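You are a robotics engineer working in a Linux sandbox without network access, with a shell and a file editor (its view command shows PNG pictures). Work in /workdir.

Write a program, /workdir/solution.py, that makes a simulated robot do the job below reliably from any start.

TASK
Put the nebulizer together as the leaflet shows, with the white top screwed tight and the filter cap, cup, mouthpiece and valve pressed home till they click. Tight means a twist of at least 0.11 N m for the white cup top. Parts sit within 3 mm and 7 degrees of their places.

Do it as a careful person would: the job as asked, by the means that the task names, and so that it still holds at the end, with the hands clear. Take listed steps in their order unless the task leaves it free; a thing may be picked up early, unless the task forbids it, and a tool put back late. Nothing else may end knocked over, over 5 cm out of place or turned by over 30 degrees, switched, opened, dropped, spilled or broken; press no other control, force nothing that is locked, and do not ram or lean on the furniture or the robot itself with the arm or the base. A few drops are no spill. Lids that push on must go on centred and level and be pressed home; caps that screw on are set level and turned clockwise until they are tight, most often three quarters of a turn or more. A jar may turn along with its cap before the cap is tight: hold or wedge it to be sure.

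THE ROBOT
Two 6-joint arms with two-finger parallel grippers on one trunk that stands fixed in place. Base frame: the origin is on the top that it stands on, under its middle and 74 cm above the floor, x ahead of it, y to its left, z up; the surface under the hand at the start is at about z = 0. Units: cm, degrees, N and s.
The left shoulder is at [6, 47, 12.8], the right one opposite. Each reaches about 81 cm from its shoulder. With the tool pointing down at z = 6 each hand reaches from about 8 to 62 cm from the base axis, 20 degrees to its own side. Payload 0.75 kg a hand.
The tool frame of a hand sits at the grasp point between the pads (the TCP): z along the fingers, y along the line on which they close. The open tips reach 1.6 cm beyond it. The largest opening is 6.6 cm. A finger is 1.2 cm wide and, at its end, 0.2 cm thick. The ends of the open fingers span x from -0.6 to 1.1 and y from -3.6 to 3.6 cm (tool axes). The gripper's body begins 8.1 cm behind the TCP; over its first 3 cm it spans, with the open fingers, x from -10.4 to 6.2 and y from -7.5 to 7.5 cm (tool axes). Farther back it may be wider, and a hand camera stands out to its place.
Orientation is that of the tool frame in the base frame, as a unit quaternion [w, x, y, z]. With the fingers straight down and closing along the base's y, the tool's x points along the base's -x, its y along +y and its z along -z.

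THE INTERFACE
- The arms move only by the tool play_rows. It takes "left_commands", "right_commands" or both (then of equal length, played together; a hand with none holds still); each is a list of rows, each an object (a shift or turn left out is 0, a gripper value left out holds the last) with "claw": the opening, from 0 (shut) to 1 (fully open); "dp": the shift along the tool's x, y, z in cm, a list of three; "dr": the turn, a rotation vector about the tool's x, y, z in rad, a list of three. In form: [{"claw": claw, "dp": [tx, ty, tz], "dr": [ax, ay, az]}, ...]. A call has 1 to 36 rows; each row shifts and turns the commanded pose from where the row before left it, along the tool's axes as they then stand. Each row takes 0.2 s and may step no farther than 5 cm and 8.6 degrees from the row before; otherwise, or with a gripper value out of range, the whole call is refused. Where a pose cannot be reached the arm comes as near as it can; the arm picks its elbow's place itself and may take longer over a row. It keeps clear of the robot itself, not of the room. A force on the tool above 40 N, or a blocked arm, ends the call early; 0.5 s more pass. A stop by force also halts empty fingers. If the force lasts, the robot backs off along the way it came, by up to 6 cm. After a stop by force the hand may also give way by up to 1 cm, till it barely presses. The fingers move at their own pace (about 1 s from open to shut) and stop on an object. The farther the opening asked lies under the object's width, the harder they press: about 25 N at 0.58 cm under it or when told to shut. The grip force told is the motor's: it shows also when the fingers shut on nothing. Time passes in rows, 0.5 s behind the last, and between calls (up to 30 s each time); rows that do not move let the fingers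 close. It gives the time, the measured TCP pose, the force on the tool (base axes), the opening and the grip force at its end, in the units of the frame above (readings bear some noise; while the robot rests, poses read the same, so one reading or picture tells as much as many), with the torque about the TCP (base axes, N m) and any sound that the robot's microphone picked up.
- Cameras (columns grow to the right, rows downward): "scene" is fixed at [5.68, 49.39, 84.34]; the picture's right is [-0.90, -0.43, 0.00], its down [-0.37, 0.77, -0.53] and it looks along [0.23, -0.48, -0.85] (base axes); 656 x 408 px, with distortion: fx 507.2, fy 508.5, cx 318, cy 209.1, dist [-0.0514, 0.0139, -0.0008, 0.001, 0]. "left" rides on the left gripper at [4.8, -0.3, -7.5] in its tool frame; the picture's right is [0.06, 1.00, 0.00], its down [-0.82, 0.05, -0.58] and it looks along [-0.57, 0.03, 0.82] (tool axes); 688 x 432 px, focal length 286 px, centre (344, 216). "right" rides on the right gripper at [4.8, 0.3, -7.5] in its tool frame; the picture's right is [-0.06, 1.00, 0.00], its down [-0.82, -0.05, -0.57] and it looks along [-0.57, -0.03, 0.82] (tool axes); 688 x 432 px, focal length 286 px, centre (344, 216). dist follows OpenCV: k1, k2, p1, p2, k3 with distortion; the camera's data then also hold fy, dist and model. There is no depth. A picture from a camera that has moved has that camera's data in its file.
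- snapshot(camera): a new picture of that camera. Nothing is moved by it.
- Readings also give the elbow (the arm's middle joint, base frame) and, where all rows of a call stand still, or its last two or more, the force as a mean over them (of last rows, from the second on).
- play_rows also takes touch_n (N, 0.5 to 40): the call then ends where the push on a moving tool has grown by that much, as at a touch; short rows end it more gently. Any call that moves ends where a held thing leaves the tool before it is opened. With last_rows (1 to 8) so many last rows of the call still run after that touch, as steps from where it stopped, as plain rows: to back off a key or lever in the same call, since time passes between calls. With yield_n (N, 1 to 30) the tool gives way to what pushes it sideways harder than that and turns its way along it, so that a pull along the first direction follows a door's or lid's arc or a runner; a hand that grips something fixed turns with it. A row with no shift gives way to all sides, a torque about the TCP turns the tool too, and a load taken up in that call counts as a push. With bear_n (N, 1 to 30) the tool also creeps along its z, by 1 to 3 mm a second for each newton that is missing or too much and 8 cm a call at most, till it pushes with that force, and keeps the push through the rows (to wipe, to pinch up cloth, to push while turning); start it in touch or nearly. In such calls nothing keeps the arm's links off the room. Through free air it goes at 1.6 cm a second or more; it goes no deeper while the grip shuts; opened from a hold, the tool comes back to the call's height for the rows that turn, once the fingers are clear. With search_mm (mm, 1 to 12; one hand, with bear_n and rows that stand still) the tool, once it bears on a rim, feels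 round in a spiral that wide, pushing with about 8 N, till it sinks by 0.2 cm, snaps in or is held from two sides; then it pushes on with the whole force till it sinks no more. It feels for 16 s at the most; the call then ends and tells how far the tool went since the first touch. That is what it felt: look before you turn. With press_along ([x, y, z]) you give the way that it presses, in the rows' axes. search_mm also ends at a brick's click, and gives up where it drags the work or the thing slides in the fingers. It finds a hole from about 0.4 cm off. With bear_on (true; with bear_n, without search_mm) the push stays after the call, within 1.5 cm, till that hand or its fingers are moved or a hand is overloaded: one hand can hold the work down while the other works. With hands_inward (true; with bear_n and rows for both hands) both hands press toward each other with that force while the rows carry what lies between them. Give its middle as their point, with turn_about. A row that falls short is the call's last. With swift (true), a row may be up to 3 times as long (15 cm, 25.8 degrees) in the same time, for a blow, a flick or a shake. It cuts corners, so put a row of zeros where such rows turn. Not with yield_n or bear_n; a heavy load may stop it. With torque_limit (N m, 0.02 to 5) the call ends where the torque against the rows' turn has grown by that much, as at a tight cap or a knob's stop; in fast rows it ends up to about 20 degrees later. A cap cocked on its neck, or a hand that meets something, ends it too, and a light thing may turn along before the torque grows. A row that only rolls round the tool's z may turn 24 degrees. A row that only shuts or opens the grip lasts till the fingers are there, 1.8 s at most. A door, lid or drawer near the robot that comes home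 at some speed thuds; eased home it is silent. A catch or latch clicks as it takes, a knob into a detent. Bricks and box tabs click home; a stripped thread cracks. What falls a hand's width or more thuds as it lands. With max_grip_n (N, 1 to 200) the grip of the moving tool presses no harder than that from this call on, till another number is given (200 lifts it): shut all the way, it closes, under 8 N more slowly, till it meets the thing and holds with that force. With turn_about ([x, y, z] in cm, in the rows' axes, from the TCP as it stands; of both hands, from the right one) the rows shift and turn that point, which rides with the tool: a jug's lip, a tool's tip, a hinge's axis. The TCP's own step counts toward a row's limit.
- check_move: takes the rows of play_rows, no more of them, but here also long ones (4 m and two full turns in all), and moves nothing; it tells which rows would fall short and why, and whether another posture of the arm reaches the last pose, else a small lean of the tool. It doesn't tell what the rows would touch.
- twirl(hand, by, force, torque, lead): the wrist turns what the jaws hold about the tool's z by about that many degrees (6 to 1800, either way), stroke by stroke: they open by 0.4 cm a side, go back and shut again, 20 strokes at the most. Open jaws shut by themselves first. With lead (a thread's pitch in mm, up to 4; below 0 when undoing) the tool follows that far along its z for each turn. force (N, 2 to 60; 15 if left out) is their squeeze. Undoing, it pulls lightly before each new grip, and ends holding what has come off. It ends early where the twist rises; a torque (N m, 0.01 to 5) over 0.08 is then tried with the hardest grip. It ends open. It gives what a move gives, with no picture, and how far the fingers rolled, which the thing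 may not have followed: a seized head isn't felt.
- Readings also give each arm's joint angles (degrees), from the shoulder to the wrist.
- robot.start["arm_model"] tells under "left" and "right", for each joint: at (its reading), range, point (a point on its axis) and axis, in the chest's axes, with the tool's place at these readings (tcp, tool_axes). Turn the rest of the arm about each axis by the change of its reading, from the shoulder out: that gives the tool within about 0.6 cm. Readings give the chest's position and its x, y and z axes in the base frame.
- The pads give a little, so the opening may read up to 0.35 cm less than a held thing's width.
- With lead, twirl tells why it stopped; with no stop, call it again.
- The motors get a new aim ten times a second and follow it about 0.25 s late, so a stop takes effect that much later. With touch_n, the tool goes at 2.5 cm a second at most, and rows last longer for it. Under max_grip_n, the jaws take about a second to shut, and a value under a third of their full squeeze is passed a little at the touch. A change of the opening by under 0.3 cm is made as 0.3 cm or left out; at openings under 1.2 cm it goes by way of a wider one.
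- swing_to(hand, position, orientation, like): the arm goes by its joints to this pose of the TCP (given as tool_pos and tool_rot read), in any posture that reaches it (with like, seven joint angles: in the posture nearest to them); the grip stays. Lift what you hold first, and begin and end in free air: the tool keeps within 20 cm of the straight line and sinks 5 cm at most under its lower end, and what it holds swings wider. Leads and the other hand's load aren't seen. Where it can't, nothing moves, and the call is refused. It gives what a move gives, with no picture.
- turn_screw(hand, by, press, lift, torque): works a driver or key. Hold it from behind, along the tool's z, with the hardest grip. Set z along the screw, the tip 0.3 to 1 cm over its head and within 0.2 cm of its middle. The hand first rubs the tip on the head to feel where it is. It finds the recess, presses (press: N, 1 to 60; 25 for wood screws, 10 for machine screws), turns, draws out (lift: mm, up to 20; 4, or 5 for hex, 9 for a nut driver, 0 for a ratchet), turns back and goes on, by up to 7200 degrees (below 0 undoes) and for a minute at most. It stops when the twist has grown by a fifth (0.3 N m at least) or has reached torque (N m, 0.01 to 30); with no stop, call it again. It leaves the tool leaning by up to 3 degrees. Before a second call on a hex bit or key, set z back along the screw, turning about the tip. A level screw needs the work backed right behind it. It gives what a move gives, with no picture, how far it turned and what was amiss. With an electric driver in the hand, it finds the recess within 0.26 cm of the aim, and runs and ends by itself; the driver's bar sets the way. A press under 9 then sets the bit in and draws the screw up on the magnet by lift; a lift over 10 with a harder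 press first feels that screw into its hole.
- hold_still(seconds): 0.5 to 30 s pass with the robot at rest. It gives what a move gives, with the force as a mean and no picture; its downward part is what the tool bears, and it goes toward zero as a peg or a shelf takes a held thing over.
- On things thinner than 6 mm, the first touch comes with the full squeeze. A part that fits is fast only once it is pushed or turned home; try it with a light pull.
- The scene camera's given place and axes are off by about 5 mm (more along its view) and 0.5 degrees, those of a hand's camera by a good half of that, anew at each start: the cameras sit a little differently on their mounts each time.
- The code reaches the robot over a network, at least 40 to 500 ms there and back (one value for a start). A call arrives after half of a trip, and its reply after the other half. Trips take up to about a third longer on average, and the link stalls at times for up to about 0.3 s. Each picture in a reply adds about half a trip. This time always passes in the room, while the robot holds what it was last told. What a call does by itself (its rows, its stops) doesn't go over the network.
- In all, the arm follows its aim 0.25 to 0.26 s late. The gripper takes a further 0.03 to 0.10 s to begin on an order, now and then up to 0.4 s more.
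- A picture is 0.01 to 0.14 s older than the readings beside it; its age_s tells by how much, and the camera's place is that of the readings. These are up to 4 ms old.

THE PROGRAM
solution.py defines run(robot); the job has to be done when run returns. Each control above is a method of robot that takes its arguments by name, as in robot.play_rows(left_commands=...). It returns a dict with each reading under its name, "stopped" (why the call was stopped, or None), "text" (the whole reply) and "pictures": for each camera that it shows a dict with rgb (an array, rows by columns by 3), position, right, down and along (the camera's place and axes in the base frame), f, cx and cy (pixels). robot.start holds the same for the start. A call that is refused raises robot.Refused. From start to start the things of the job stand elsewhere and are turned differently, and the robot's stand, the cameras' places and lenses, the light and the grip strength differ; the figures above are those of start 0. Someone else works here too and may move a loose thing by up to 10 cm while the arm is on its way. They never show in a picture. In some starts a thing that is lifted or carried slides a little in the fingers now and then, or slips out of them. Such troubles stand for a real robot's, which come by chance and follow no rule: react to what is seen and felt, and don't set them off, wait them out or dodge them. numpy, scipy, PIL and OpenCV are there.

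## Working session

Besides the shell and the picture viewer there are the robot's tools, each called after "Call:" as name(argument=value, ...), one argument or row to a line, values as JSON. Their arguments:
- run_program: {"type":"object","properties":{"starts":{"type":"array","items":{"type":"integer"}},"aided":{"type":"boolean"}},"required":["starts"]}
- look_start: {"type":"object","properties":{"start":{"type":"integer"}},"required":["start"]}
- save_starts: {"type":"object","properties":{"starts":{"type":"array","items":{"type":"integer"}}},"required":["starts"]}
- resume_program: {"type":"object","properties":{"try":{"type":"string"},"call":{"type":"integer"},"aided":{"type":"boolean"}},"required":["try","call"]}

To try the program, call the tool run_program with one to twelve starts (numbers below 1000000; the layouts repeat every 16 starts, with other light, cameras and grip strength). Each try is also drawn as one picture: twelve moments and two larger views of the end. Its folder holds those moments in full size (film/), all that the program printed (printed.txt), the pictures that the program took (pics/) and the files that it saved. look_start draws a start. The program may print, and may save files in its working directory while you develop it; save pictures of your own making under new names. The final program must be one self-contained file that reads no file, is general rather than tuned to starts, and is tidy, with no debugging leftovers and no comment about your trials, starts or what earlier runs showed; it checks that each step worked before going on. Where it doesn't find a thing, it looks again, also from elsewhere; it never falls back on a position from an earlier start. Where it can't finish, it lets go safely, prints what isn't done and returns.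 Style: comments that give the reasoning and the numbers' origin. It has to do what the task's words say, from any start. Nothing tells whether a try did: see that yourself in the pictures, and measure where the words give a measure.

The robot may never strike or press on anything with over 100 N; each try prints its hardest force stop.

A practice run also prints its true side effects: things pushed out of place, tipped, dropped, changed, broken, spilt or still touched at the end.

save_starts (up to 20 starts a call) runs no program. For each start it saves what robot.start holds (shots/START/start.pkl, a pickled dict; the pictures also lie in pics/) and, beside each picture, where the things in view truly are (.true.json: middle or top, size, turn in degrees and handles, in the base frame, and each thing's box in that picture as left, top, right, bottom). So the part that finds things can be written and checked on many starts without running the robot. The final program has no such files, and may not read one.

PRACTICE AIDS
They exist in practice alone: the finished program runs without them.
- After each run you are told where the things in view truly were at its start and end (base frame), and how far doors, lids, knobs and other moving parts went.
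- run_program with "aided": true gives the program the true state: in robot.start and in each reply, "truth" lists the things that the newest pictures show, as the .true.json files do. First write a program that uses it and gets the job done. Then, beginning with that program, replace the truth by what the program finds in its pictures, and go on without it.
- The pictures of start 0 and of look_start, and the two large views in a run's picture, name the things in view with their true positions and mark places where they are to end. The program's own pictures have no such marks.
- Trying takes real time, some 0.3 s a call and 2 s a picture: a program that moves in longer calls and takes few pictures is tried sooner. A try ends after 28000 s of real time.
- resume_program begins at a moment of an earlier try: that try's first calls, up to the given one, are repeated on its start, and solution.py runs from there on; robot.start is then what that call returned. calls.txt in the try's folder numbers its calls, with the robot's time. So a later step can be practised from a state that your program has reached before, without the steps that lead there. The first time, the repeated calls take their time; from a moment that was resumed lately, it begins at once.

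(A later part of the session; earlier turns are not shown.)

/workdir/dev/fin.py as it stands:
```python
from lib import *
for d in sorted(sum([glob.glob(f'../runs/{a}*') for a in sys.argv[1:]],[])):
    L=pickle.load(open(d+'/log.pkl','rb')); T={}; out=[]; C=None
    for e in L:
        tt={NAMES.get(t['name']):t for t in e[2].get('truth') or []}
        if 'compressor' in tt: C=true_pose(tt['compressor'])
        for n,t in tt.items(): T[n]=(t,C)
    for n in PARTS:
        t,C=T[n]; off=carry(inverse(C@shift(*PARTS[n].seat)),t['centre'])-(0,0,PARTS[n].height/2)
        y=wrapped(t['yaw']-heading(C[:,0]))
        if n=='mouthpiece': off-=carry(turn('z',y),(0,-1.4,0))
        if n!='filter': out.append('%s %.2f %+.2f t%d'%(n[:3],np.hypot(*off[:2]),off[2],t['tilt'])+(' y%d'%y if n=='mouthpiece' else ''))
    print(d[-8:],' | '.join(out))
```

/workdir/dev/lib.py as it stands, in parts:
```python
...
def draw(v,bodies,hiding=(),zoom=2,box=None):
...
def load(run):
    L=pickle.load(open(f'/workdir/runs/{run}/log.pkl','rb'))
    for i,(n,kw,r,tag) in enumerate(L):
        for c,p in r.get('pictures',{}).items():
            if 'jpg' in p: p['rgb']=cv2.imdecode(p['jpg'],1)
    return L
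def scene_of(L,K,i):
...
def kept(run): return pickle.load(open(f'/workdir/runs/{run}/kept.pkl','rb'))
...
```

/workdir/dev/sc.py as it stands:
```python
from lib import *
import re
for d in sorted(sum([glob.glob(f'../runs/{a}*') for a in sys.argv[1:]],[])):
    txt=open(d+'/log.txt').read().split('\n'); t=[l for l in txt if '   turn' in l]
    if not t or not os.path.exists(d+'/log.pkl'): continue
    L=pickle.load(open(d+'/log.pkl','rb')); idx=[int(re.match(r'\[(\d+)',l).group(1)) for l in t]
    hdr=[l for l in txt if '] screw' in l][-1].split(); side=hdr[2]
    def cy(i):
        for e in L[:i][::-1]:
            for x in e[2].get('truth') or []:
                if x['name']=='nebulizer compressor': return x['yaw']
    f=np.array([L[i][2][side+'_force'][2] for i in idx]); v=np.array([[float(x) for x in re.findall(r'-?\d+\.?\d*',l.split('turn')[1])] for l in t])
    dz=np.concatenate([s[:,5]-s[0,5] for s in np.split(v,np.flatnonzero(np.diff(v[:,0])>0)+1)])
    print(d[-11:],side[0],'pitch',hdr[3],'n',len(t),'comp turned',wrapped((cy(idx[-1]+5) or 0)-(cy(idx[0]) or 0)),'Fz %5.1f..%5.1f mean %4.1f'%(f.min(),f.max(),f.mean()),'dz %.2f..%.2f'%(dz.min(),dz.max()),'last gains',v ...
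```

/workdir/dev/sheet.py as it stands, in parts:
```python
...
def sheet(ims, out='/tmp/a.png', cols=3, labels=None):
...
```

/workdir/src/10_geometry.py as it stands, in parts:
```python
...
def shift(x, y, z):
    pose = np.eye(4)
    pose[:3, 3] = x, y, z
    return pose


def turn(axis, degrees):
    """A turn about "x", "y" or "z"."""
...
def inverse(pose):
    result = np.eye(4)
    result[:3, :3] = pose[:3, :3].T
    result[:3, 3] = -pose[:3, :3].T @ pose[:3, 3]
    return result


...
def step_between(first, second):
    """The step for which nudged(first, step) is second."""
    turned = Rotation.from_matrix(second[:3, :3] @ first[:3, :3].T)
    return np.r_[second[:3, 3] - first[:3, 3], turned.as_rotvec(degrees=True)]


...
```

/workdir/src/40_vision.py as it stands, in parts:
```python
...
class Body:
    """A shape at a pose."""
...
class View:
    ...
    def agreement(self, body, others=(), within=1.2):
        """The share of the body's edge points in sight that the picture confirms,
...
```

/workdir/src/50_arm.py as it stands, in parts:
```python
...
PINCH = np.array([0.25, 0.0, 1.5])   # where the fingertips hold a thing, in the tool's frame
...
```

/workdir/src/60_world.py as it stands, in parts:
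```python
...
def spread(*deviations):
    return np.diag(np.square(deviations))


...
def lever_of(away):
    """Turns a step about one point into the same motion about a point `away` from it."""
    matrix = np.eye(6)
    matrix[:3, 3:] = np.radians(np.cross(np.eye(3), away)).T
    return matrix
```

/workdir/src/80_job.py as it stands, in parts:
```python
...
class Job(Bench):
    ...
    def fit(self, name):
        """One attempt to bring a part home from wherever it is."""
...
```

```bash
cd /workdir && cp -r src dev/backup/src_v10; for s in 209 217 177 185; do echo "=== $s"; awk '/== fit mouthpiece 0/,/== fit valve 0/' runs/032_start$s/log.txt | grep -E "== fit|plan|lined| in |rest|pushed|off|snap|pop|twist|wide" | cut -c1-150; done; cd dev; python3 fin.py 032; python3 sc.py 032
```

```text
=== 209
[336] == fit mouthpiece 0
[336]    off mouthpiece [-31.44 -14.18 -13.66] 0.0 -175.0
[341]    plan 3.88 right 36 0
[353]    wide track 0.05 0.85 0.85 [-0.02  0.   -0.03 -0.71 -0.36 -1.02]
[357]    wide track 0.05 0.75 0.85 [-0.01 -0.    0.01  0.41 -0.15  0.54]
[357]    wide track 0.1 0.85 0.86 [-0.02 -0.01  0.02  0.17 -0.11  0.13]
[361]    wide track 0.05 0.85 0.91 [-0.01  0.   -0.    0.01 -0.3   0.08]
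[365]    wide track 0.05 0.63 0.89 [-0.01  0.    0.01 -0.01 -0.14  0.  ]
[365]    lined [-0.02 -0.02 -0.04 -0.01  0.1  -0.03]
[366]    in 1.0 [-0.01 -0.04  0.01 -0.15  0.09  0.2 ] [11.4, 22.4, 5.5]
[367]    in 0.5 [-0.04 -0.05  0.45  0.04 -0.13 -0.31] [3.9, 9.3, 1.2]
[368]    in 0.0 [-0.02 -0.06  0.85  0.2  -0.19 -0.21] [8.8, 17.1, 8.0]
[370]    wide track 0.05 0.83 0.91 [ 0.01 -0.   -0.01  0.16  0.08  0.17]
[370]    rest [-0.02 -0.08  0.97  0.26 -0.17 -0.64]
[374] == fit mouthpiece 1
[374]    off mouthpiece [ 0.05 -0.01  1.35] 0.2 -90.3
[379]    plan 0.63 left 0 1
[391]    wide track 0.05 0.84 0.84 [-0.02 -0.02  0.    0.38 -0.43 -0.03]
[393]    wide track 0.05 0.8 0.81 [-0.02 -0.01  0.    0.2  -0.21 -0.35]
[393]    wide track 0.1 0.8 0.8 [-0.02 -0.01  0.01  0.19 -0.03 -0.36]
[395]    wide track 0.05 0.82 0.83 [-0.01  0.01 -0.   -0.2  -0.35  0.9 ]
[395]    wide track 0.1 0.82 0.82 [ 0.01  0.01 -0.01 -0.12 -0.06  0.81]
[397]    wide track 0.05 0.8 0.8 [-0.02  0.01  0.01 -0.06 -0.13 -0.12]
[397]    wide track 0.1 0.8 0.8 [-0.03  0.01  0.05 -0.06 -0.03 -0.16]
[399]    wide track 0.05 0.84 0.85 [-0.01 -0.    0.    0.01 -0.1   0.13]
[403]    wide track 0.05 0.83 0.85 [ 0.01  0.   -0.   -0.01  0.19 -0.03]
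[403]    lined [ 0.03  0.02  0.1  -0.07 -0.19  0.34]
[404]    in 1.0 [ 0.03 -0.    0.06 -0.13 -0.18  0.07] [5.5, -5.5, 5.9]
[405]    in 0.5 [ 0.03 -0.02  0.24 -0.02 -0.2   0.05] [0.2, -0.3, 5.7]
[406]    in 0.0 [ 0.02  0.01  0.34 -0.12 -0.07  0.13] [3.7, -4.7, 9.3]
[412]    rest [ 0.07  0.   -0.06 -0.16  0.74  0.55]
[420]      # play_rows ['heard: snap']
[421]    pushed [ 0.06  0.05 -0.51 -0.33  0.74  0.62]
[422]    twist [ 0.05  0.01 -0.51 -0.25  0.42  0.55]
[426]    off mouthpiece [-0.01 -0.02 -0.06] 0.4 0.5
[426] == fit valve 0
=== 217
[366] == fit mouthpiece 0
[366]    off mouthpiece [ 23.5    0.98 -13.6 ] 0.0 12.0
[371]    plan 2.88 right 28 0
[383]    wide track 0.05 0.85 0.86 [-0.03 -0.   -0.04 -0.05 -0.1   0.23]
[385]    wide track 0.05 0.65 0.84 [-0.02 -0.    0.02 -0.1  -0.17 -0.05]
[385]    wide track 0.1 0.84 0.84 [-0.02 -0.    0.01 -0.11 -0.07 -0.05]
[387]    wide track 0.05 0.69 0.7 [ 0.17  0.    0.11 -0.19  3.72 -0.22]
[387]    wide track 0.1 0.69 0.84 [ 0.   -0.   -0.01  0.01 -0.02  0.06]
[387]    wide track 0.15 0.84 0.86 [-0.02 -0.01 -0.    0.14 -0.4   0.13]
[389]    wide track 0.05 0.65 0.83 [-0.01 -0.01  0.01  0.15 -0.1   0.11]
[389]    wide track 0.1 0.83 0.84 [-0.   -0.01  0.    0.16  0.01  0.09]
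[391]    wide track 0.05 0.67 0.85 [ 0.01 -0.   -0.01 -0.03 -0.02 -0.09]
[391]    wide track 0.1 0.85 0.82 [ 0.01 -0.   -0.02 -0.    0.08 -0.03]
[393]    wide track 0.05 0.62 0.69 [-0.03 -0.01  0.12  0.05  0.95  0.09]
[393]    wide track 0.1 0.62 0.83 [ 0.01 -0.   -0.01  0.04  0.07  0.13]
[393]    wide track 0.15 0.83 0.79 [-0.02 -0.01 -0.    0.16 -0.33  0.19]
[395]    wide track 0.05 0.63 0.85 [-0.01 -0.01  0.01  0.08 -0.18  0.03]
[395]    wide track 0.1 0.85 0.84 [-0.01 -0.01  0.    0.08 -0.09  0.03]
[395]    lined [-0.04  0.04  0.14  0.22 -0.06 -0.06]
[396]    in 1.0 [ 0.02  0.05  0.27  0.27 -0.37 -0.14] [11.7, 23.2, 7.2]
[397]    in 0.5 [ 0.03  0.01  0.43  0.42 -0.17 -0.12] [10.8, 21.5, 8.0]
[398]    in 0.0 [-0.    0.01  0.8   0.82 -0.55  0.17] [10.2, 18.7, 8.5]
[400]    wide track 0.05 0.66 0.79 [0.03 0.01 0.03 0.09 1.65 0.61]
[400]    wide track 0.1 0.79 0.78 [ 0.03  0.01  0.04 -0.    2.05  0.58]
[400]    wide track 0.15 0.79 0.76 [-0.01  0.01  0.09  0.05  1.81  0.66]
[400]    rest [ 0.04  0.06  1.11 -0.5   0.58 -0.3 ]
[404] == fit mouthpiece 1
[404]    off mouthpiece [ 0.02 -0.05  1.2 ] 0.5 44.9
[409]    plan 2.29 left 20 2
[421]    wide track 0.05 0.6 0.69 [-0.05 -0.02  0.08  0.25 -0.05  0.32]
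[421]    wide track 0.1 0.6 0.8 [-0.07 -0.    0.01  0.12 -0.71  0.12]
[421]    wide track 0.15 0.8 0.84 [-0.06 -0.01  0.01  0.23 -0.39  0.21]
[421]    wide track 0.2 0.8 0.5 [ -0.75  -0.     0.2   -0.42 -17.05  -1.84]
[423]    wide track 0.05 0.55 0.67 [-0.01  0.01  0.04 -0.09  0.15 -0.12]
[423]    wide track 0.1 0.55 0.69 [ 0.01  0.   -0.02 -0.07 -0.03 -0.14]
[423]    wide track 0.15 0.55 0.69 [ 0.03 -0.   -0.    0.05  0.44 -0.08]
[423]    wide track 0.2 0.55 0.47 [ -0.68  -0.02   0.2   -0.3  -16.38  -1.75]
[425]    wide track 0.05 0.6 0.81 [-0.07  0.03 -0.08 -0.42 -1.24 -0.13]
[425]    wide track 0.1 0.81 0.8 [-0.09  0.03 -0.09 -0.48 -1.69 -0.23]
[425]    wide track 0.15 0.81 0.82 [-0.07  0.03 -0.09 -0.42 -1.3  -0.13]
[427]    wide track 0.05 0.63 0.6 [ 0.11 -0.05  0.1   0.61  1.94  0.33]
[427]    wide track 0.1 0.63 0.7 [-0.02 -0.    0.    0.04 -0.26  0.  ]
[427]    wide track 0.15 0.63 0.67 [-0.06  0.   -0.   -0.08 -0.95 -0.11]
[427]    wide track 0.2 0.63 0.51 [ -0.69  -0.02   0.19  -0.35 -16.72  -1.61]
[429]    wide track 0.05 0.62 0.66 [ 0.05  0.    0.02 -0.04  0.78  0.1 ]
[429]    wide track 0.1 0.62 0.71 [-0.09  0.06 -0.1  -0.77 -1.81 -0.39]
[429]    wide track 0.15 0.62 0.68 [-0.14  0.05 -0.07 -0.73 -2.38 -0.36]
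[429]    wide track 0.2 0.62 0.49 [ -1.04   0.05  -0.03  -1.15 -24.4   -2.84]
[431]    wide track 0.05 0.62 0.64 [ 0.04  0.01  0.   -0.14  0.61  0.08]
[431]    wide track 0.1 0.62 0.71 [-0.11  0.06 -0.12 -0.78 -2.13 -0.46]
[431]    wide track 0.15 0.62 0.68 [-0.18  0.05 -0.09 -0.6  -3.08 -0.42]
[431]    wide track 0.2 0.62 0.49 [ -0.99   0.05   0.09  -0.93 -21.66  -2.32]
[433]    wide track 0.05 0.61 0.64 [0.04 0.   0.   0.08 0.65 0.06]
[433]    wide track 0.1 0.61 0.7 [-0.14  0.05 -0.11 -0.66 -2.54 -0.5 ]
[433]    wide track 0.15 0.61 0.63 [ 0.07  0.01  0.02 -0.02  1.15  0.05]
[433]    wide track 0.2 0.61 0.51 [ -0.91   0.04   0.16  -0.93 -19.27  -1.88]
[433]    lined [ 0.01 -0.05 -0.01 -0.04  0.23 -0.02]
[434]    in 1.0 [ 0.02 -0.06  0.14 -0.19  0.24 -0.21] [10.8, -17.0, 4.6]
[435]    in 0.5 [-0.04 -0.    0.28 -0.34  0.17 -0.08] [9.2, -14.9, 5.6]
[436]    in 0.0 [ 0.   -0.05  0.32 -0.49 -0.48  0.06] [5.5, -8.5, 9.5]
[446]    wide track 0.05 0.63 0.68 [ 0.07  0.06 -0.03  0.15  1.25  2.63]
[446]    wide track 0.1 0.63 0.74 [-0.12  0.07 -0.13 -0.06 -1.97  2.43]
[446]    wide track 0.15 0.74 0.74 [-0.13  0.09 -0.11 -0.37 -1.89  2.44]
[446]    wide track 0.2 0.74 0.58 [ -0.76   0.06   0.04  -0.7  -18.1    1.32]
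[446]    rest [-0.06  0.05 -0.01 -0.93 -1.22 -1.72]
[458]      # play_rows ['heard: snap']
[459]    pushed [-0.16  0.12 -0.52 -3.02  1.56 -0.69]
[460]    wide track 0.05 0.63 0.64 [-0.07  0.01  0.12 -0.01 -1.06  1.59]
[460]    wide track 0.1 0.63 0.7 [-0.2   0.   -0.03 -0.05 -3.43  1.85]
[460]    wide track 0.15 0.63 0.77 [-0.24  0.   -0.02 -0.07 -4.1   1.82]
[460]    wide track 0.2 0.63 0.52 [ -1.07  -0.02   0.06   0.02 -23.08   0.98]
[460]    twist [-0.06  0.14 -0.62 -2.6   1.02 -1.84]
[464]    off mouthpiece [-0.01 -0.07 -0.2 ] 1.2 -1.5
[464] == fit valve 0
=== 177
[341] == fit mouthpiece 0
[341]    off mouthpiece [-31.95 -13.82 -13.65] 0.0 -176.6
[346]    plan 3.86 right 36 0
[358]    wide track 0.05 0.86 0.85 [-0.04  0.   -0.    0.14 -0.38  0.37]
[360]    wide track 0.05 0.64 0.86 [-0.02 -0.    0.01 -0.13 -0.17 -0.11]
[360]    wide track 0.1 0.86 0.81 [-0.02  0.    0.02 -0.12 -0.01 -0.06]
[362]    wide track 0.05 0.74 0.86 [-0.01  0.    0.01 -0.01 -0.06 -0.  ]
[362]    wide track 0.1 0.86 0.81 [-0.01  0.    0.01 -0.01  0.1   0.03]
[364]    wide track 0.05 0.65 0.84 [-0.   -0.01  0.01  0.07 -0.04  0.04]
[364]    wide track 0.1 0.84 0.85 [ 0.01 -0.   -0.    0.01  0.19  0.01]
[366]    wide track 0.05 0.64 0.86 [ 0.    0.   -0.   -0.02  0.04  0.  ]
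[366]    wide track 0.1 0.86 0.8 [ 0.    0.    0.   -0.02  0.26  0.04]
[368]    wide track 0.05 0.69 0.84 [ 0.    0.   -0.   -0.11  0.04 -0.15]
[368]    wide track 0.1 0.84 0.69 [ 0.13 -0.01  0.08  0.32  3.34  0.37]
[370]    wide track 0.05 0.7 0.87 [-0.   -0.01  0.01  0.07 -0.02  0.  ]
[371]    lined [-0.04  0.02  0.32  0.2  -0.16 -0.03]
[372]    in 1.0 [ 0.13  0.04  0.57  0.3  -0.26  0.01] [6.6, 13.8, 4.9]
[373]    in 0.5 [ 0.01  0.    0.49  0.46 -0.26 -0.01] [11.3, 19.6, 6.0]
[374]    in 0.0 [ 0.01  0.09  0.75  0.82 -0.48  0.27] [4.3, 7.5, 8.4]
[376]    wide track 0.05 0.84 0.83 [ 0.08 -0.01 -0.07 -0.26  1.97 -0.72]
[376]    rest [ 0.02  0.05  0.8  -1.42  0.21  0.87]
[380] == fit mouthpiece 1
[380]    off mouthpiece [-0.   -0.04  1.07] 3.5 -89.7
[385]    plan 0.61 left 0 2
[397]    wide track 0.05 0.74 0.73 [ 0.03  0.01 -0.01 -0.31 -0.12 -0.4 ]
[397]    wide track 0.1 0.74 0.76 [ 0.04  0.02 -0.04 -0.37 -0.17 -0.35]
[397]    wide track 0.15 0.74 0.73 [ 0.03  0.01 -0.04 -0.33 -0.31 -0.41]
[399]    wide track 0.05 0.79 0.8 [ 0.01  0.01 -0.01 -0.19  0.27 -0.18]
[399]    wide track 0.1 0.79 0.79 [ 0.03  0.01 -0.06 -0.22  0.19 -0.07]
[401]    wide track 0.05 0.81 0.81 [ 0.   -0.01 -0.    0.08  0.    0.82]
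[401]    wide track 0.1 0.81 0.81 [-0.   -0.01 -0.    0.08 -0.15  0.87]
[403]    wide track 0.05 0.79 0.83 [ 0.01  0.02  0.01 -0.27  0.32 -0.39]
[403]    wide track 0.1 0.79 0.79 [ 0.    0.02  0.01 -0.25  0.15 -0.34]
[405]    wide track 0.05 0.87 0.86 [ 0.02 -0.01 -0.01  0.12  0.26 -0.12]
[407]    wide track 0.05 0.85 0.86 [ 0.    0.01  0.01 -0.11  0.14  0.05]
[409]    lined [ 0.    0.03  0.03  0.17 -0.18  0.23]
[410]    in 1.0 [ 0.03 -0.01  0.04 -0.15  0.17  0.31] [8.6, -12.8, 4.3]
[411]    in 0.5 [ 0.03 -0.01  0.39 -0.41 -0.14 -0.06] [9.7, -12.8, 7.7]
[412]    in 0.0 [ 0.   -0.    0.43 -0.46 -0.49  0.14] [1.2, -3.6, 10.2]
[418]    wide track 0.05 0.83 0.84 [ 0.02  0.   -0.01  0.01  0.46  0.23]
[418]    rest [ 0.01  0.02  0.02 -0.13  0.16 -0.12]
[427]      # play_rows ['heard: snap']
[428]    pushed [-0.06  0.05 -0.53  0.33  0.12 -0.09]
[429]    wide track 0.05 0.82 0.84 [-0.1  -0.04 -0.05  0.6  -1.46  0.03]
[429]    twist [-0.06  0.06 -0.47 -0.62 -0.95 -0.14]
[433]    off mouthpiece [ 0.01 -0.01 -0.  ] 1.1 -0.3
[433] == fit valve 0
=== 185
[363] == fit mouthpiece 0
[363]    off mouthpiece [ 23.19  -0.26 -13.6 ] 0.1 9.7
[368]    plan 2.83 right 28 0
[380]    wide track 0.05 0.83 0.87 [-0.    0.    0.    0.04 -0.53  0.29]
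[382]    wide track 0.05 0.62 0.64 [ 0.21 -0.    0.04 -0.13  3.15  0.17]
[382]    wide track 0.1 0.62 0.86 [-0.04  0.01  0.03 -0.33 -0.38 -0.17]
[382]    wide track 0.15 0.86 0.84 [-0.11  0.02  0.08 -0.58 -1.37 -0.21]
[384]    wide track 0.05 0.65 0.65 [0.12 0.   0.03 0.1  1.72 0.34]
[384]    wide track 0.1 0.65 0.8 [-0.   -0.    0.    0.09 -0.06  0.28]
[384]    wide track 0.15 0.8 0.78 [-0.05  0.    0.02 -0.01 -0.68  0.22]
[384]    wide track 0.2 0.8 0.43 [ -0.86   0.01  -0.21  -0.22 -13.27  -0.57]
[386]    wide track 0.05 0.67 0.69 [ 0.24 -0.    0.02  0.1   3.36  0.23]
[386]    wide track 0.1 0.67 0.86 [ 0.01 -0.   -0.    0.08  0.14  0.18]
[386]    wide track 0.15 0.86 0.83 [-0.02 -0.01  0.01  0.21 -0.32  0.26]
[388]    wide track 0.05 0.66 0.69 [ 0.22 -0.    0.02  0.    3.12  0.01]
[388]    wide track 0.1 0.66 0.84 [-0.   -0.   -0.   -0.05 -0.02 -0.05]
[388]    wide track 0.15 0.84 0.83 [-0.03 -0.01  0.02  0.05 -0.45 -0.06]
[390]    wide track 0.05 0.67 0.69 [0.22 0.   0.02 0.03 3.17 0.06]
[390]    wide track 0.1 0.67 0.87 [ 0.    0.    0.   -0.02  0.03 -0.02]
[390]    wide track 0.15 0.87 0.84 [-0.04 -0.01  0.03  0.11 -0.52  0.03]
[392]    wide track 0.05 0.64 0.69 [0.22 0.   0.02 0.03 3.13 0.06]
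[392]    wide track 0.1 0.64 0.85 [ 0.   -0.    0.    0.04  0.   -0.05]
[392]    wide track 0.15 0.85 0.86 [-0.04 -0.01  0.02  0.28 -0.56  0.11]
[392]    lined [-0.02  0.05 -0.05 -0.02  0.05  0.01]
[393]    in 1.0 [-0.02  0.01  0.09  0.26  0.03 -0.13] [13.2, 24.2, 7.0]
[394]    in 0.5 [-0.02 -0.04  0.35  0.25 -0.13  0.17] [11.4, 23.0, 7.3]
[395]    in 0.0 [-0.01 -0.05  0.74  0.77 -0.4   0.08] [0.1, -1.1, 0.3]
[397]    wide track 0.05 0.65 0.8 [-0.06  0.    0.04 -0.07 -1.31 -0.16]
[397]    wide track 0.1 0.8 0.81 [-0.06 -0.    0.03 -0.03 -1.22 -0.07]
[397]    wide track 0.15 0.8 0.81 [-0.1   0.    0.05 -0.14 -1.87 -0.28]
[397]    rest [-0.04 -0.05  0.74  1.62 -1.32  0.17]
[401] == fit mouthpiece 1
[401]    off mouthpiece [ 0.05 -0.06  1.04] 1.2 45.1
[406]    plan 3.17 left 28 1
[418]    wide track 0.05 0.66 0.72 [-0.02  0.03  0.07 -0.29  0.29  0.01]
[418]    wide track 0.1 0.72 0.74 [-0.04  0.04  0.07 -0.49  0.04 -0.01]
[418]    wide track 0.15 0.72 0.75 [-0.1   0.05  0.1  -0.64 -0.67 -0.15]
[418]    wide track 0.2 0.72 0.43 [ -0.64   0.04   0.42  -1.74 -15.74  -3.52]
[420]    wide track 0.05 0.61 0.67 [-0.02  0.02  0.03 -0.12 -0.03  0.  ]
[420]    wide track 0.1 0.61 0.67 [-0.03  0.02  0.   -0.12 -0.44 -0.01]
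[420]    wide track 0.15 0.61 0.67 [ 0.26 -0.02  0.05  0.57  4.23  1.09]
[420]    wide track 0.2 0.61 0.5 [ -0.61  -0.01   0.34  -1.48 -15.97  -3.5 ]
[422]    wide track 0.05 0.83 0.81 [-0.16  0.01 -0.05 -0.2  -2.89 -0.15]
[424]    wide track 0.05 0.65 0.7 [-0.02  0.    0.04  0.11  0.12  0.06]
[424]    wide track 0.1 0.65 0.73 [ 0.   -0.    0.02  0.19  0.31  0.16]
[424]    wide track 0.15 0.65 0.73 [ 0.25 -0.02  0.06  0.42  4.25  0.69]
[424]    wide track 0.2 0.65 0.49 [ 1.3  -0.02 -1.15 -1.06 39.73 -1.44]
[426]    wide track 0.05 0.74 0.85 [-0.03 -0.   -0.    0.04 -0.56 -0.02]
[426]    wide track 0.1 0.85 0.84 [-0.03 -0.   -0.02  0.09 -0.56  0.02]
[428]    wide track 0.05 0.7 0.8 [-0.01  0.01  0.01 -0.17 -0.09 -0.04]
[428]    wide track 0.1 0.8 0.8 [-0.01  0.02 -0.01 -0.2  -0.14 -0.01]
[428]    wide track 0.15 0.8 0.8 [-0.02  0.02  0.01 -0.31 -0.29 -0.14]
[430]    wide track 0.05 0.82 0.84 [-0.01  0.   -0.    0.   -0.18  0.03]
[430]    wide track 0.1 0.82 0.84 [-0.   -0.   -0.02  0.07 -0.07  0.09]
[430]    lined [ 0.01 -0.03  0.19 -0.33  0.14 -0.28]
[431]    in 1.0 [ 0.08  0.01  0.33 -0.46 -0.27 -0.12] [1.8, -3.3, 5.2]
[432]    in 0.5 [ 0.16 -0.03  0.67 -0.71 -0.38 -0.17] [1.3, -3.6, 7.9]
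[433]    in 0.0 [ 0.2  -0.01  0.69 -0.74 -0.69 -0.22] [1.5, -4.0, 10.0]
[445]    wide track 0.05 0.69 0.71 [ 0.23 -0.01 -0.03  0.92  3.92  2.03]
[445]    wide track 0.1 0.69 0.69 [ 0.1  -0.    0.    0.8   2.18  1.83]
[445]    wide track 0.15 0.69 0.7 [ 0.27  0.01 -0.    0.74  4.6   1.99]
[445]    wide track 0.2 0.69 0.43 [ -0.67  -0.02   0.35  -0.5  -16.65  -1.33]
[445]    rest [ 0.25  0.05 -0.09 -1.11  3.39 -1.16]
[467]    pushed [ 0.13 -0.01 -0.52 -4.19  6.41  0.13]
[468]    wide track 0.05 0.64 0.62 [-0.21  0.04 -0.11  0.39 -2.32  1.81]
[468]    wide track 0.1 0.64 0.68 [-0.29  0.   -0.19  0.42 -3.25  3.29]
[468]    wide track 0.15 0.64 0.78 [-0.46 -0.02 -0.15  0.64 -5.62  3.31]
[468]    wide track 0.2 0.64 0.54 [ -1.08  -0.03  -0.36   0.67 -15.52   2.51]
[468]    twist [ 0.19  0.14 -0.32 -3.59  4.79 -1.33]
[472]    off mouthpiece [ 0.03 -0.01  0.21] 2.8 -1.3
[500]      # play_rows ['heard: snap']
[504]    off mouthpiece [ 0.02 -0.02 -0.25] 0.7 -0.2
[504] == fit valve 0
start177 cap 0.04 -0.02 t0 | cup 0.04 -0.00 t0 | baf 0.08 +0.00 t0 | top 0.04 -0.00 t0 | mou 0.04 -0.10 t0 y1 | val 0.04 -0.07 t0
start185 cap 0.04 -0.02 t0 | cup 0.02 -0.00 t0 | baf 0.02 +0.00 t0 | top 0.02 -0.00 t0 | mou 0.06 +0.00 t0 y-1 | val 0.02 -0.07 t1
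start209 cap 0.02 -0.02 t0 | cup 0.02 -0.00 t0 | baf 0.02 +0.00 t0 | top 0.02 -0.00 t0 | mou 0.05 +0.00 t0 y1 | val 0.09 -0.07 t0
start210 cap 0.09 -0.02 t0 | cup 0.03 -0.00 t0 | baf 0.09 +0.00 t0 | top 0.03 -0.00 t0 | mou 0.06 -0.10 t0 y-1 | val 0.03 -0.07 t0
start217 cap 0.02 -0.02 t0 | cup 0.06 -0.00 t0 | baf 0.11 +0.00 t0 | top 0.06 -0.00 t0 | mou 0.12 -0.10 t0 y-1 | val 0.12 -0.07 t0
start219 cap 0.05 -0.02 t0 | cup 0.10 -0.00 t0 | baf 0.01 +0.00 t0 | top 0.10 -0.00 t0 | mou 0.10 +0.00 t1 y1 | val 0.01 +0.02 t1
32_start177 l pitch 0 n 63 comp turned 1.0 Fz  -3.1.. 13.8 mean  3.6 dz -0.21..0.00 last gains [-0.02  0.    0.01  0.06  0.21  0.18]
32_start185 l pitch 5 n 64 comp turned -4.0 Fz  -5.7.. 11.2 mean  4.0 dz -0.10..0.01 last gains [-0.02 -0.03  0.12  0.14  0.19  0.21]
32_start209 l pitch 0 n 66 comp turned 0.0 Fz  -6.9.. 10.6 mean  1.5 dz -0.11..0.00 last gains [0.08 0.16 0.13 0.12 0.19 0.19]
32_start210 r pitch 0 n 62 comp turned 3.0 Fz  -1.5.. 15.2 mean  3.2 dz -0.28..0.02 last gains [-0.02 -0.   -0.01  0.13  0.16  0.21]
32_start217 l pitch 5 n 65 comp turned -8.0 Fz -10.9.. 10.8 mean  3.1 dz -0.11..0.00 last gains [0.16 0.12 0.13 0.12 0.19 0.23]
32_start219 l pitch 0 n 73 comp turned 2.0 Fz  -8.9.. 11.2 mean  2.2 dz -0.27..0.02 last gains [0.07 0.12 0.16 0.19 0.15 0.17]
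```

```bash
cd /workdir/dev && cat lib.py show.py k3.py; cat ../src/40_vision.py
```

```text
import sys, glob, pickle, os
sys.path.insert(0,'/workdir/dev')
from sheet import *
QUIET=[]
def log(*a): QUIET or print(*a)
def keep(*a): pass
def report(*a): pass
for f in sorted(glob.glob('/workdir/src/[0-8]*.py')): exec(compile(open(f).read(),f,'exec'))
np.set_printoptions(precision=2, suppress=True, linewidth=200)
NAMES={'nebulizer leaflet':'leaflet','nebulizer compressor':'compressor','air filter':'filter','green baffle':'baffle','blue filter cap':'cap','nebulizer cup':'cup','white cup top':'top','clear mouthpiece':'mouthpiece','orange valve':'valve','gray peg tray':'trayR','small gray tray':'trayL'}
def builder(n): return globals()[n.rstrip('LR')+'_shape']
def true_pose(t):
    n=NAMES[t['name']]; P=shift(*t['centre'][:2],t['foot_top_z'][0])@turn('z',t['yaw'])
    if n=='mouthpiece': P=P@shift(0,1.45,0)
    return P
def campose(p):
    T=np.eye(4); T[:3,:3]=Rotation.from_matrix(np.array([p['right'],p['down'],p['along']]).T).as_matrix(); T[:3,3]=p['position']; return T
def darkmask(v):
    d=(cv2.GaussianBlur(v.rgb,(0,0),1).max(2)<0.42*np.percentile(v.rgb[:150].max(2),60)).astype(np.uint8)
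    d[:135]=0
    n,lab,st,_=cv2.connectedComponentsWithStats(cv2.morphologyEx(d,cv2.MORPH_OPEN,np.ones((5,5))))
    m=np.isin(lab,[i for i in range(1,n) if st[i,4]>5000]).astype(np.uint8)
    v.free[cv2.dilate(m,np.ones((13,13)))>0]=0
def draw(v,bodies,hiding=(),zoom=2,box=None):
    im=cv2.resize(v.rgb,None,fx=zoom,fy=zoom,interpolation=cv2.INTER_CUBIC)
    for b in bodies:
        _,px,out,_,looks=v.edges_of(b,[*bodies,*hiding]); d,w=v.match(px,out,looks,2)
        for p,dd,ww in zip(px,d,w):
            c=(0,255,0) if ww>0 and abs(dd)<0.6 else (255,255,0) if ww>0 and abs(dd)<1.2 else (255,0,0)
            cv2.circle(im,tuple(np.round((p+0.5)*zoom-0.5).astype(int).tolist()),1,c,-1)
    if box: im=im[int(box[1]*zoom):int(box[3]*zoom),int(box[0]*zoom):int(box[2]*zoom)]
    return im
def coarse(v,bodies,rng=24):
    E=[v.edges_of(b,bodies) for b in bodies]; px=np.concatenate([e[1] for e in E])[::2]; out=np.concatenate([e[2] for e in E])[::2]; lk=np.concatenate([e[4] for e in E])[::2]
    ch=cv2.GaussianBlur(v.channels,(0,0),2.5); g=np.stack(np.meshgrid(np.arange(-rng,rng+1,2),np.arange(-rng,rng+1,2)),-1).reshape(-1,2)
    P=px[:,None]+g; r=np.arange(len(px))
    f=(sample(ch,P-2*out[:,None])-sample(ch,P+2*out[:,None]))[r,:,lk[:,0]]*lk[:,1:]*sample(v.free,P)
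    d=g[np.tanh(f/20).sum(0).argmax()]
    v.pose=v.pose@turn('y',-np.degrees(d[0]/v.focal)*0.9)@turn('x',np.degrees(d[1]/v.focal)*0.9)

def truth_of(st):
    import json
    T={}
    for f in glob.glob(f'/workdir/shots/{st}/pics/*.true.json'):
        d=json.load(open(f)); d=d if isinstance(d,list) else d.get('things',d)
        for t in d:
            if t['name'] in NAMES: T[NAMES[t['name']]]=true_pose(t)
    return T
def load(run):
    L=pickle.load(open(f'/workdir/runs/{run}/log.pkl','rb'))
    for i,(n,kw,r,tag) in enumerate(L):
        for c,p in r.get('pictures',{}).items():
            if 'jpg' in p: p['rgb']=cv2.imdecode(p['jpg'],1)
    return L
def scene_of(L,K,i):
    k=K[i]; v=View(L[i][2]['pictures'][k['side']],k['pose']); v.hide_fingers(k['tool'],k['width'])
    SH={**FURNITURE,**{n:p.shape for n,p in PARTS.items()}}
    for n in k.get('fitted',()): SH['compressor']=SH['compressor'].joined(PARTS[n].shape,PARTS[n].seat)
    for n,p in k['things'].items():
        if tilt_of(p)>25: SH[n]=fallen_shape(n)
    if 'fitted' not in k and len(k['things'])>=3 and i>22:
        for n,p in PARTS.items():
            if n in k['things'] or (k['load'] and k['load'][0]==n): break
            SH['compressor']=SH['compressor'].joined(p.shape,p.seat)
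    B={n:Body(SH[n],p) for n,p in k['things'].items()}
    if k['load']:
        n,p=k['load']; B[n]=Body(squeezed_filter_shape(k['width'],p[1,:3]) if n=='filter' else SH[n],k['tool']@p)
    return v,B
def kept(run): return pickle.load(open(f'/workdir/runs/{run}/kept.pkl','rb'))
def job_at(run,i,L=None,K=None):
    L=L or load(run); K=K or kept(run); i=max(j for j in K if j<=i)
    class R: start=L[0][2]
    job=Job(R); v,B=scene_of(L,K,i)
    for n in K[i]['things']: job.world.put(n,B[n],(.05,.05,.05,.2,.2,.2))
    job.furniture['compressor']=B['compressor'].shape
    for arm in job.arms:
        j=max((j for j in K if j<=i and K[j]['side']==arm.side),default=None)
        if j: arm.errors=K[j]['errors'].copy(); arm.joints=arm.joints_for(K[j]['tool']); arm.width=K[j]['width']
        arm.fence=job.things.get('leaflet')
    return job,v
"""show.py RUN idx... : overlay of believed poses; -f full, -n no overlay, -z:NAME zoom on a thing"""
from lib import *
run=sys.argv[1]; L=load(run); K=pickle.load(open(f'/workdir/runs/{run}/kept.pkl','rb'))
full='-f' in sys.argv; ids=[int(a) for a in sys.argv[2:] if a[0]!='-']; ims=[]; z=[a[3:] for a in sys.argv if a.startswith('-z:')]
for i in ids:
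    v,B=scene_of(L,K,i)
    box=(184,0,504,300); zoom=1.25
    if z: c=v.project(carry(B[z[0]].pose,(0,0,1.5))); c=np.clip(c,60,(628,372)); box=(c[0]-60,c[1]-60,c[0]+60,c[1]+60); zoom=3
    for b in ([[]] if '-n' in sys.argv else [[],list(B.values())] if '-b' in sys.argv else [list(B.values())]):
        ims.append(draw(v,b,zoom=1) if full else draw(v,b,zoom=zoom,box=tuple(np.round(box))))
sheet(ims,cols=(2 if len(ims)<=4 else 3) if full else min(4,len(ims)),labels=np.repeat(ids,len(ims)//len(ids)).tolist())
from k2 import *
import textwrap,lib
s=open('backup/src_v9/80_job.py').read(); s=textwrap.dedent(s[s.index('    def track('):s.index('class Job')]); d=dict(vars(lib)); exec(s,d); old=d['track']
for name in sys.argv[1:]:
    fs=sorted(glob.glob(f'/tmp/held/{name}_*'))
    for f in fs:
        S=frames(f); a=replay(S,old); b=replay(S,Bench.track); n=0
        for i in a:
            st=step_between(a[i],b[i])
            if (np.abs(st[:3]).max()>.1 or np.abs(st[3:5]).max()>1.5) and n<2: n+=1; print(name,S['run'],i,'lined',S['lined'][:1],st,'old',err(S,i,a[i]),'new',err(S,i,b[i]),flush=True)
    print(name,len(fs),'done',flush=True)
# --------------------------------------------------------------------------
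# Seeing: models are laid on the edges in a picture.
# --------------------------------------------------------------------------

class Body:
    """A shape at a pose."""

    def __init__(self, shape, pose):
        self.shape, self.pose = shape, pose

    def hull(self):
        return carry(self.pose, self.shape.hull())

    def distance(self, points):
        return self.shape.distance(carry(inverse(self.pose), points))

    def resting(self, level):
        """Its pose, raised or lowered till its lowest point is at that level."""
        return shift(0, 0, level - self.hull()[:, 2].min()) @ self.pose


def sample(image, pixels):
    """Bilinear values of an image at an array (n, m, 2) of columns and rows."""
    return cv2.remap(image, pixels.astype(np.float32), None, cv2.INTER_LINEAR,
                     borderMode=cv2.BORDER_CONSTANT)


class View:
    """A hand camera's picture, and the pose that the camera is thought to have."""

    FAINT = 2.5   # grey levels per pixel; the grain stays below this after smoothing
    BURNT = 247   # grey level from which on the cameras clip
    GLARE = 0.35  # px by which blur and overexposure may move an edge

    def __init__(self, picture, pose):
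        self.rgb = picture["rgb"]
        self.focal, self.centre = picture["f"], np.array([picture["cx"], picture["cy"]]) - 0.5
        self.pose = pose
        self.held = []     # what the hand holds in front of the camera
        self.shares = {}   # for each thing in sight, the share of its edges that is confirmed
        red, green, blue = cv2.split(cv2.GaussianBlur(self.rgb.astype(np.float32), (0, 0), 0.8))
        # The fourth channel is a ratio, so that shadows on the table make no edge in it.
        # In the fifth, even the shaded side of white plastic stands out from the wood.
        self.channels = np.dstack([(red + green + blue) / 3, blue - red, green - (red + blue) / 2,
                                   100 * np.log((blue + 8) / (red + 8)), blue])
        self.free = np.zeros(self.rgb.shape[:2], np.float32)
        self.free[3:-3, 3:-3] = 1

    def project(self, points):
        local = carry(inverse(self.pose), points)
        depth = np.maximum(local[..., 2:], 0.1)
        return self.centre + self.focal * local[..., :2] / depth

    def edges_of(self, body, others=()):
        """The body's edge points that should be in sight: places, pixels, outward
        directions in the picture, pixels moved outward per cm, and looks."""
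        eye = self.pose[:3, 3]
        own_eye = carry(inverse(body.pose), eye)
        points, tangents, normals, seen, looks = body.shape.outline(own_eye)
        seen = seen & ~body.shape.hides(own_eye, points, -0.02)
        points = carry(body.pose, points)
        for other in others:
            if other is not body:
                back = inverse(other.pose)
                seen &= ~other.shape.hides(carry(back, eye), carry(back, points), 0.12)
        pixels = self.project(points)
        depth = (points - eye) @ self.pose[:3, 2]
        seen &= (depth > 1) & (sample(self.free, pixels[None])[0] > 0.99)
        self.index = np.flatnonzero(seen)  #DEV
        points, pixels, depth, looks = points[seen], pixels[seen], depth[seen], looks[seen]
        # An edge moves in the picture only as it leaves its plane through the eye.
        plane = np.cross(points - eye, tangents[seen] @ body.pose[:3, :3].T)
        plane *= np.sign(np.sum(plane * (normals[seen] @ body.pose[:3, :3].T), 1))[:, None]
        outward = plane @ self.pose[:3, :2]
        length = np.linalg.norm(outward, axis=1, keepdims=True) + 1e-9
        return points, pixels, outward / length, plane / length * self.focal / depth[:, None], looks

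    def match(self, pixels, outward, looks, reach):
        """How far outward (px) the picture has such an edge, and a weight (0: none)."""
        if not len(pixels):
            return np.zeros(0), np.zeros(0)
        offsets = np.arange(-reach - 1, reach + 1.01, 0.5)
        line = pixels[:, None] + outward[:, None] * offsets[:, None]
        rows = np.arange(len(pixels))
        values = sample(self.channels, line)[rows, :, looks[:, 0]]
        fall = values[:, :-2] - values[:, 2:]
        fall = np.where(looks[:, 1:] == 0, np.abs(fall), fall * looks[:, 1:])
        before, middle, after = fall[:, :-2], fall[:, 1:-1], fall[:, 2:]
        peak = (middle >= before) & (middle > after) & (middle > self.FAINT)
        peak &= sample(self.free, line)[:, 2:-2] > 0.99
        offsets = offsets[2:-2]
        merit = peak * np.sqrt(np.abs(middle)) * np.exp(-0.7 * (offsets / reach) ** 2)
        best = merit.argmax(1)
        before, middle, after = before[rows, best], middle[rows, best], after[rows, best]
        fine = 0.25 * (after - before) / np.maximum(2 * middle - before - after, 1e-6)
        weight = peak[rows, best] * np.clip(middle / (3 * self.FAINT), 0, 1)
        return np.where(weight > 0, offsets[best] + fine, 0), weight

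    def agreement(self, body, others=(), within=1.2):
        """The share of the body's edge points in sight that the picture confirms,
        and their number."""
        _, pixels, outward, _, looks = self.edges_of(body, others)
        distance, weight = self.match(pixels, outward, looks, 2)
        found = (weight > 0) & (np.abs(distance) < within)
        if not found.any():
            return 0.0, 0
        # Where the picture is burnt out, white on white can make no edge.
        burnt = sample(self.channels, pixels[None])[0, :, 0] > self.BURNT
        excused = burnt & np.isin(looks[:, 0], (0, 4)) & (looks[:, 1] >= 0)
        return found.sum() / max(np.sum(found | ~excused), len(found) / 2), found.sum()

    def hide_fingers(self, tool, width):
        """Takes the fingers, with a margin, out of what counts as seen."""
        covered = np.zeros(self.free.shape, np.uint8)
        for side in (1, -1):
            corners = (FINGER_OUTLINE + (0, width / 2, 0)) * (1, side, 1)
            pixels = self.project(carry(tool, corners))
            cv2.fillPoly(covered, [np.round(pixels).astype(np.int32)], 1)
        self.free[cv2.dilate(covered, np.ones((7, 7), np.uint8)) > 0] = 0

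    def fit(self, body, doubt, others=()):
        """Moves the body till its edges lie on the picture's.

        `doubt` is the covariance of its present pose, as a step. Each round looks for
        edges within a shrinking reach and takes a robust least-squares step. A seventh
        unknown takes up the glare by which bright areas spread into dark ones.
        Returns the information (inverse covariance) that the edges gave."""
        root = np.diag(np.full(7, self.GLARE))
        root[:6, :6] = np.linalg.cholesky(doubt + 1e-10 * np.eye(6))
        first, moved = body.pose, np.zeros(7)
        reach, last_rounds = None, 2
        while last_rounds:
            points, pixels, outward, gain, looks = self.edges_of(body, others)
            if len(points) < 8:
                return np.zeros((6, 6))
            lever = points - body.pose[:3, 3]
            slopes = np.c_[gain, np.radians(np.cross(lever, gain)), looks[:, 1]]
            rows = slopes @ root
            reach = (min(2.5 * np.median(np.linalg.norm(rows, axis=1)) + 2, 14)
                     if reach is None else max(0.68 * reach, 2))
            last_rounds -= reach == 2
            distances, weights = self.match(pixels, outward, looks, reach)
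            distances = distances - rows[:, 6] * moved[6]
            step = np.zeros(7)
            for scale in np.geomspace(reach, max(reach / 5, 0.45), 6):
                # Neighbours along an edge err alike, so each counts for little.
                trust = 0.4 * weights / (1 + ((distances - rows @ step) / scale) ** 2)
                step = np.linalg.solve((rows.T * trust) @ rows + np.eye(7),
                                       (rows.T * trust) @ distances - moved)
            moved += step
            body.pose = nudged(first, root[:6] @ moved)
        full = (slopes.T * trust) @ slopes
        return full[:6, :6] - np.outer(full[6, :6], full[6, :6]) / (full[6, 6] + self.GLARE ** -2)

    def contrasts(self, body, weights, others=()):
        """For each edge point, a weighted sum of the light just inside, on and just
        outside it, squashed to -1..1 so that no single strong edge prevails."""
        _, pixels, across, _, _ = self.edges_of(body, others)
        if not len(pixels):
            return np.zeros(1)
        light = sample(self.channels, pixels[:, None] + across[:, None] * [[-1.7], [0], [1.7]])
        return np.tanh(light[..., 0] @ weights / 8)

    def likely_poses(self, shape, stances, middle, half, grid, blur, others=()):
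        """The poses at which the shape's edges meet the picture's, best first, out of
        `stances` shifted over a level grid (cm) that reaches `half` round `middle`."""
        soft = cv2.GaussianBlur(self.channels, (0, 0), blur)
        cells = 14   # a tile of so many grid cells is seen from nearly one direction
        tiles = int(np.ceil(2 * half / (cells * grid)))
        ticks = (np.arange(cells) - (cells - 1) / 2) * grid
        offsets = lattice(ticks, ticks, [0])
        ticks = (np.arange(tiles) - (tiles - 1) / 2) * cells * grid
        scored = []
        for tile in lattice(ticks, ticks, [0]) + middle:
            for stance in stances:
                body = Body(shape, shift(*tile) @ stance)
                points, _, outward, _, looks = self.edges_of(body, others)
                if len(points) < 25:
                    continue
                some = np.linspace(0, len(points) - 1, min(len(points), 130)).astype(int)
                pixels = self.project(points[some, None] + offsets)
                across = outward[some, None] * blur
                fall = sample(soft, pixels - across) - sample(soft, pixels + across)
                fall, sign = fall[np.arange(len(some)), :, looks[some, 0]], looks[some, 1:]
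                fall = np.where(sign == 0, np.abs(fall) - self.FAINT, fall * sign)
                score = np.mean(np.tanh(fall / 12) * sample(self.free, pixels), axis=0)
                scored.append((score.max() * len(points) ** 0.5,
                               shift(*offsets[score.argmax()]) @ body.pose))
        return [pose for _, pose in sorted(scored, key=lambda entry: -entry[0])]
```

```bash
cd /workdir/dev && cat > v1.py <<'EOF'
from lib import *
run=sys.argv[1]; L=load(run); K=kept(run); ims=[]; lab=[]
for i in map(int,sys.argv[2:]):
    v,B=scene_of(L,K,i); k=K[i]; n,p=k['load']
    local=copy.copy(v); local.pose=inverse(k['tool'])@v.pose
    others=[Body(b.shape,inverse(k['tool'])@b.pose) for m,b in B.items() if m!=n]
    seen=Body(B[n].shape,p); print(i,'kept',local.agreement(seen,others,1.0))
    ims.append(draw(local,[],others,zoom=2,box=(220,0,480,260))); lab.append(i)
    ims.append(draw(local,[seen],others,zoom=2,box=(220,0,480,260))); lab.append(i)
    for sw in (0,-1,1,-2,2,-3,3):
        seen=Body(B[n].shape,shift(*PINCH)@turn('y',sw)@shift(*-PINCH)@p)
        lever=lever_of(seen.pose[:3,3]-PINCH); doubt=lever@spread(0.06,0.03,0.08,0.7,1.5,0.7)@lever.T
        doubt[3:,3:]+=2.5**2*np.outer(seen.pose[:3,2],seen.pose[:3,2])
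        local.fit(seen,doubt,others); print('  ',sw,local.agreement(seen,others,1.0),step_between(p,seen.pose))
        if sw==0: ims.append(draw(local,[seen],others,zoom=2,box=(220,0,480,260))); lab.append(i)
sheet(ims,cols=3,labels=lab)
EOF
python3 v1.py 032_start185 390 428
```

```text
390 kept (np.float64(0.8571428571428571), np.int64(138))
   0 (np.float64(0.6604938271604939), np.int64(107)) [ 0.17 -0.01  0.03  0.11  2.39  0.07]
   -1 (np.float64(0.6666666666666666), np.int64(108)) [ 0.14 -0.01  0.03  0.12  2.06  0.07]
   1 (np.float64(0.6851851851851852), np.int64(111)) [ 0.19 -0.    0.03  0.07  2.7   0.09]
   -2 (np.float64(0.654320987654321), np.int64(106)) [ 0.13 -0.    0.03  0.09  1.84  0.03]
   2 (np.float64(0.6993865030674846), np.int64(114)) [ 0.21 -0.    0.02  0.04  2.97  0.09]
   -3 (np.float64(0.6149068322981367), np.int64(99)) [ 0.1  -0.01  0.03  0.09  1.41  0.01]
   3 (np.float64(0.6871165644171779), np.int64(112)) [ 0.22 -0.    0.02  0.07  3.16  0.08]
428 kept (np.float64(0.8028169014084507), np.int64(114))
   0 (np.float64(0.6887417218543046), np.int64(104)) [ 0.04 -0.01  0.01  0.15  0.71  0.14]
   -1 (np.float64(0.6688741721854304), np.int64(101)) [ 0.03 -0.    0.01  0.07  0.51  0.06]
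   1 (np.float64(0.7058823529411765), np.int64(108)) [ 0.06 -0.01  0.02  0.25  0.98  0.21]
   -2 (np.float64(0.8169014084507042), np.int64(116)) [ 0.    0.    0.   -0.05  0.06 -0.02]
   2 (np.float64(0.7012987012987013), np.int64(108)) [ 0.07 -0.01  0.02  0.21  1.27  0.15]
   -3 (np.float64(0.8028169014084507), np.int64(114)) [-0.    0.01  0.   -0.09 -0.04 -0.05]
   3 (np.float64(0.6883116883116883), np.int64(106)) [ 0.19 -0.02  0.03  0.35  2.97  0.38]
```

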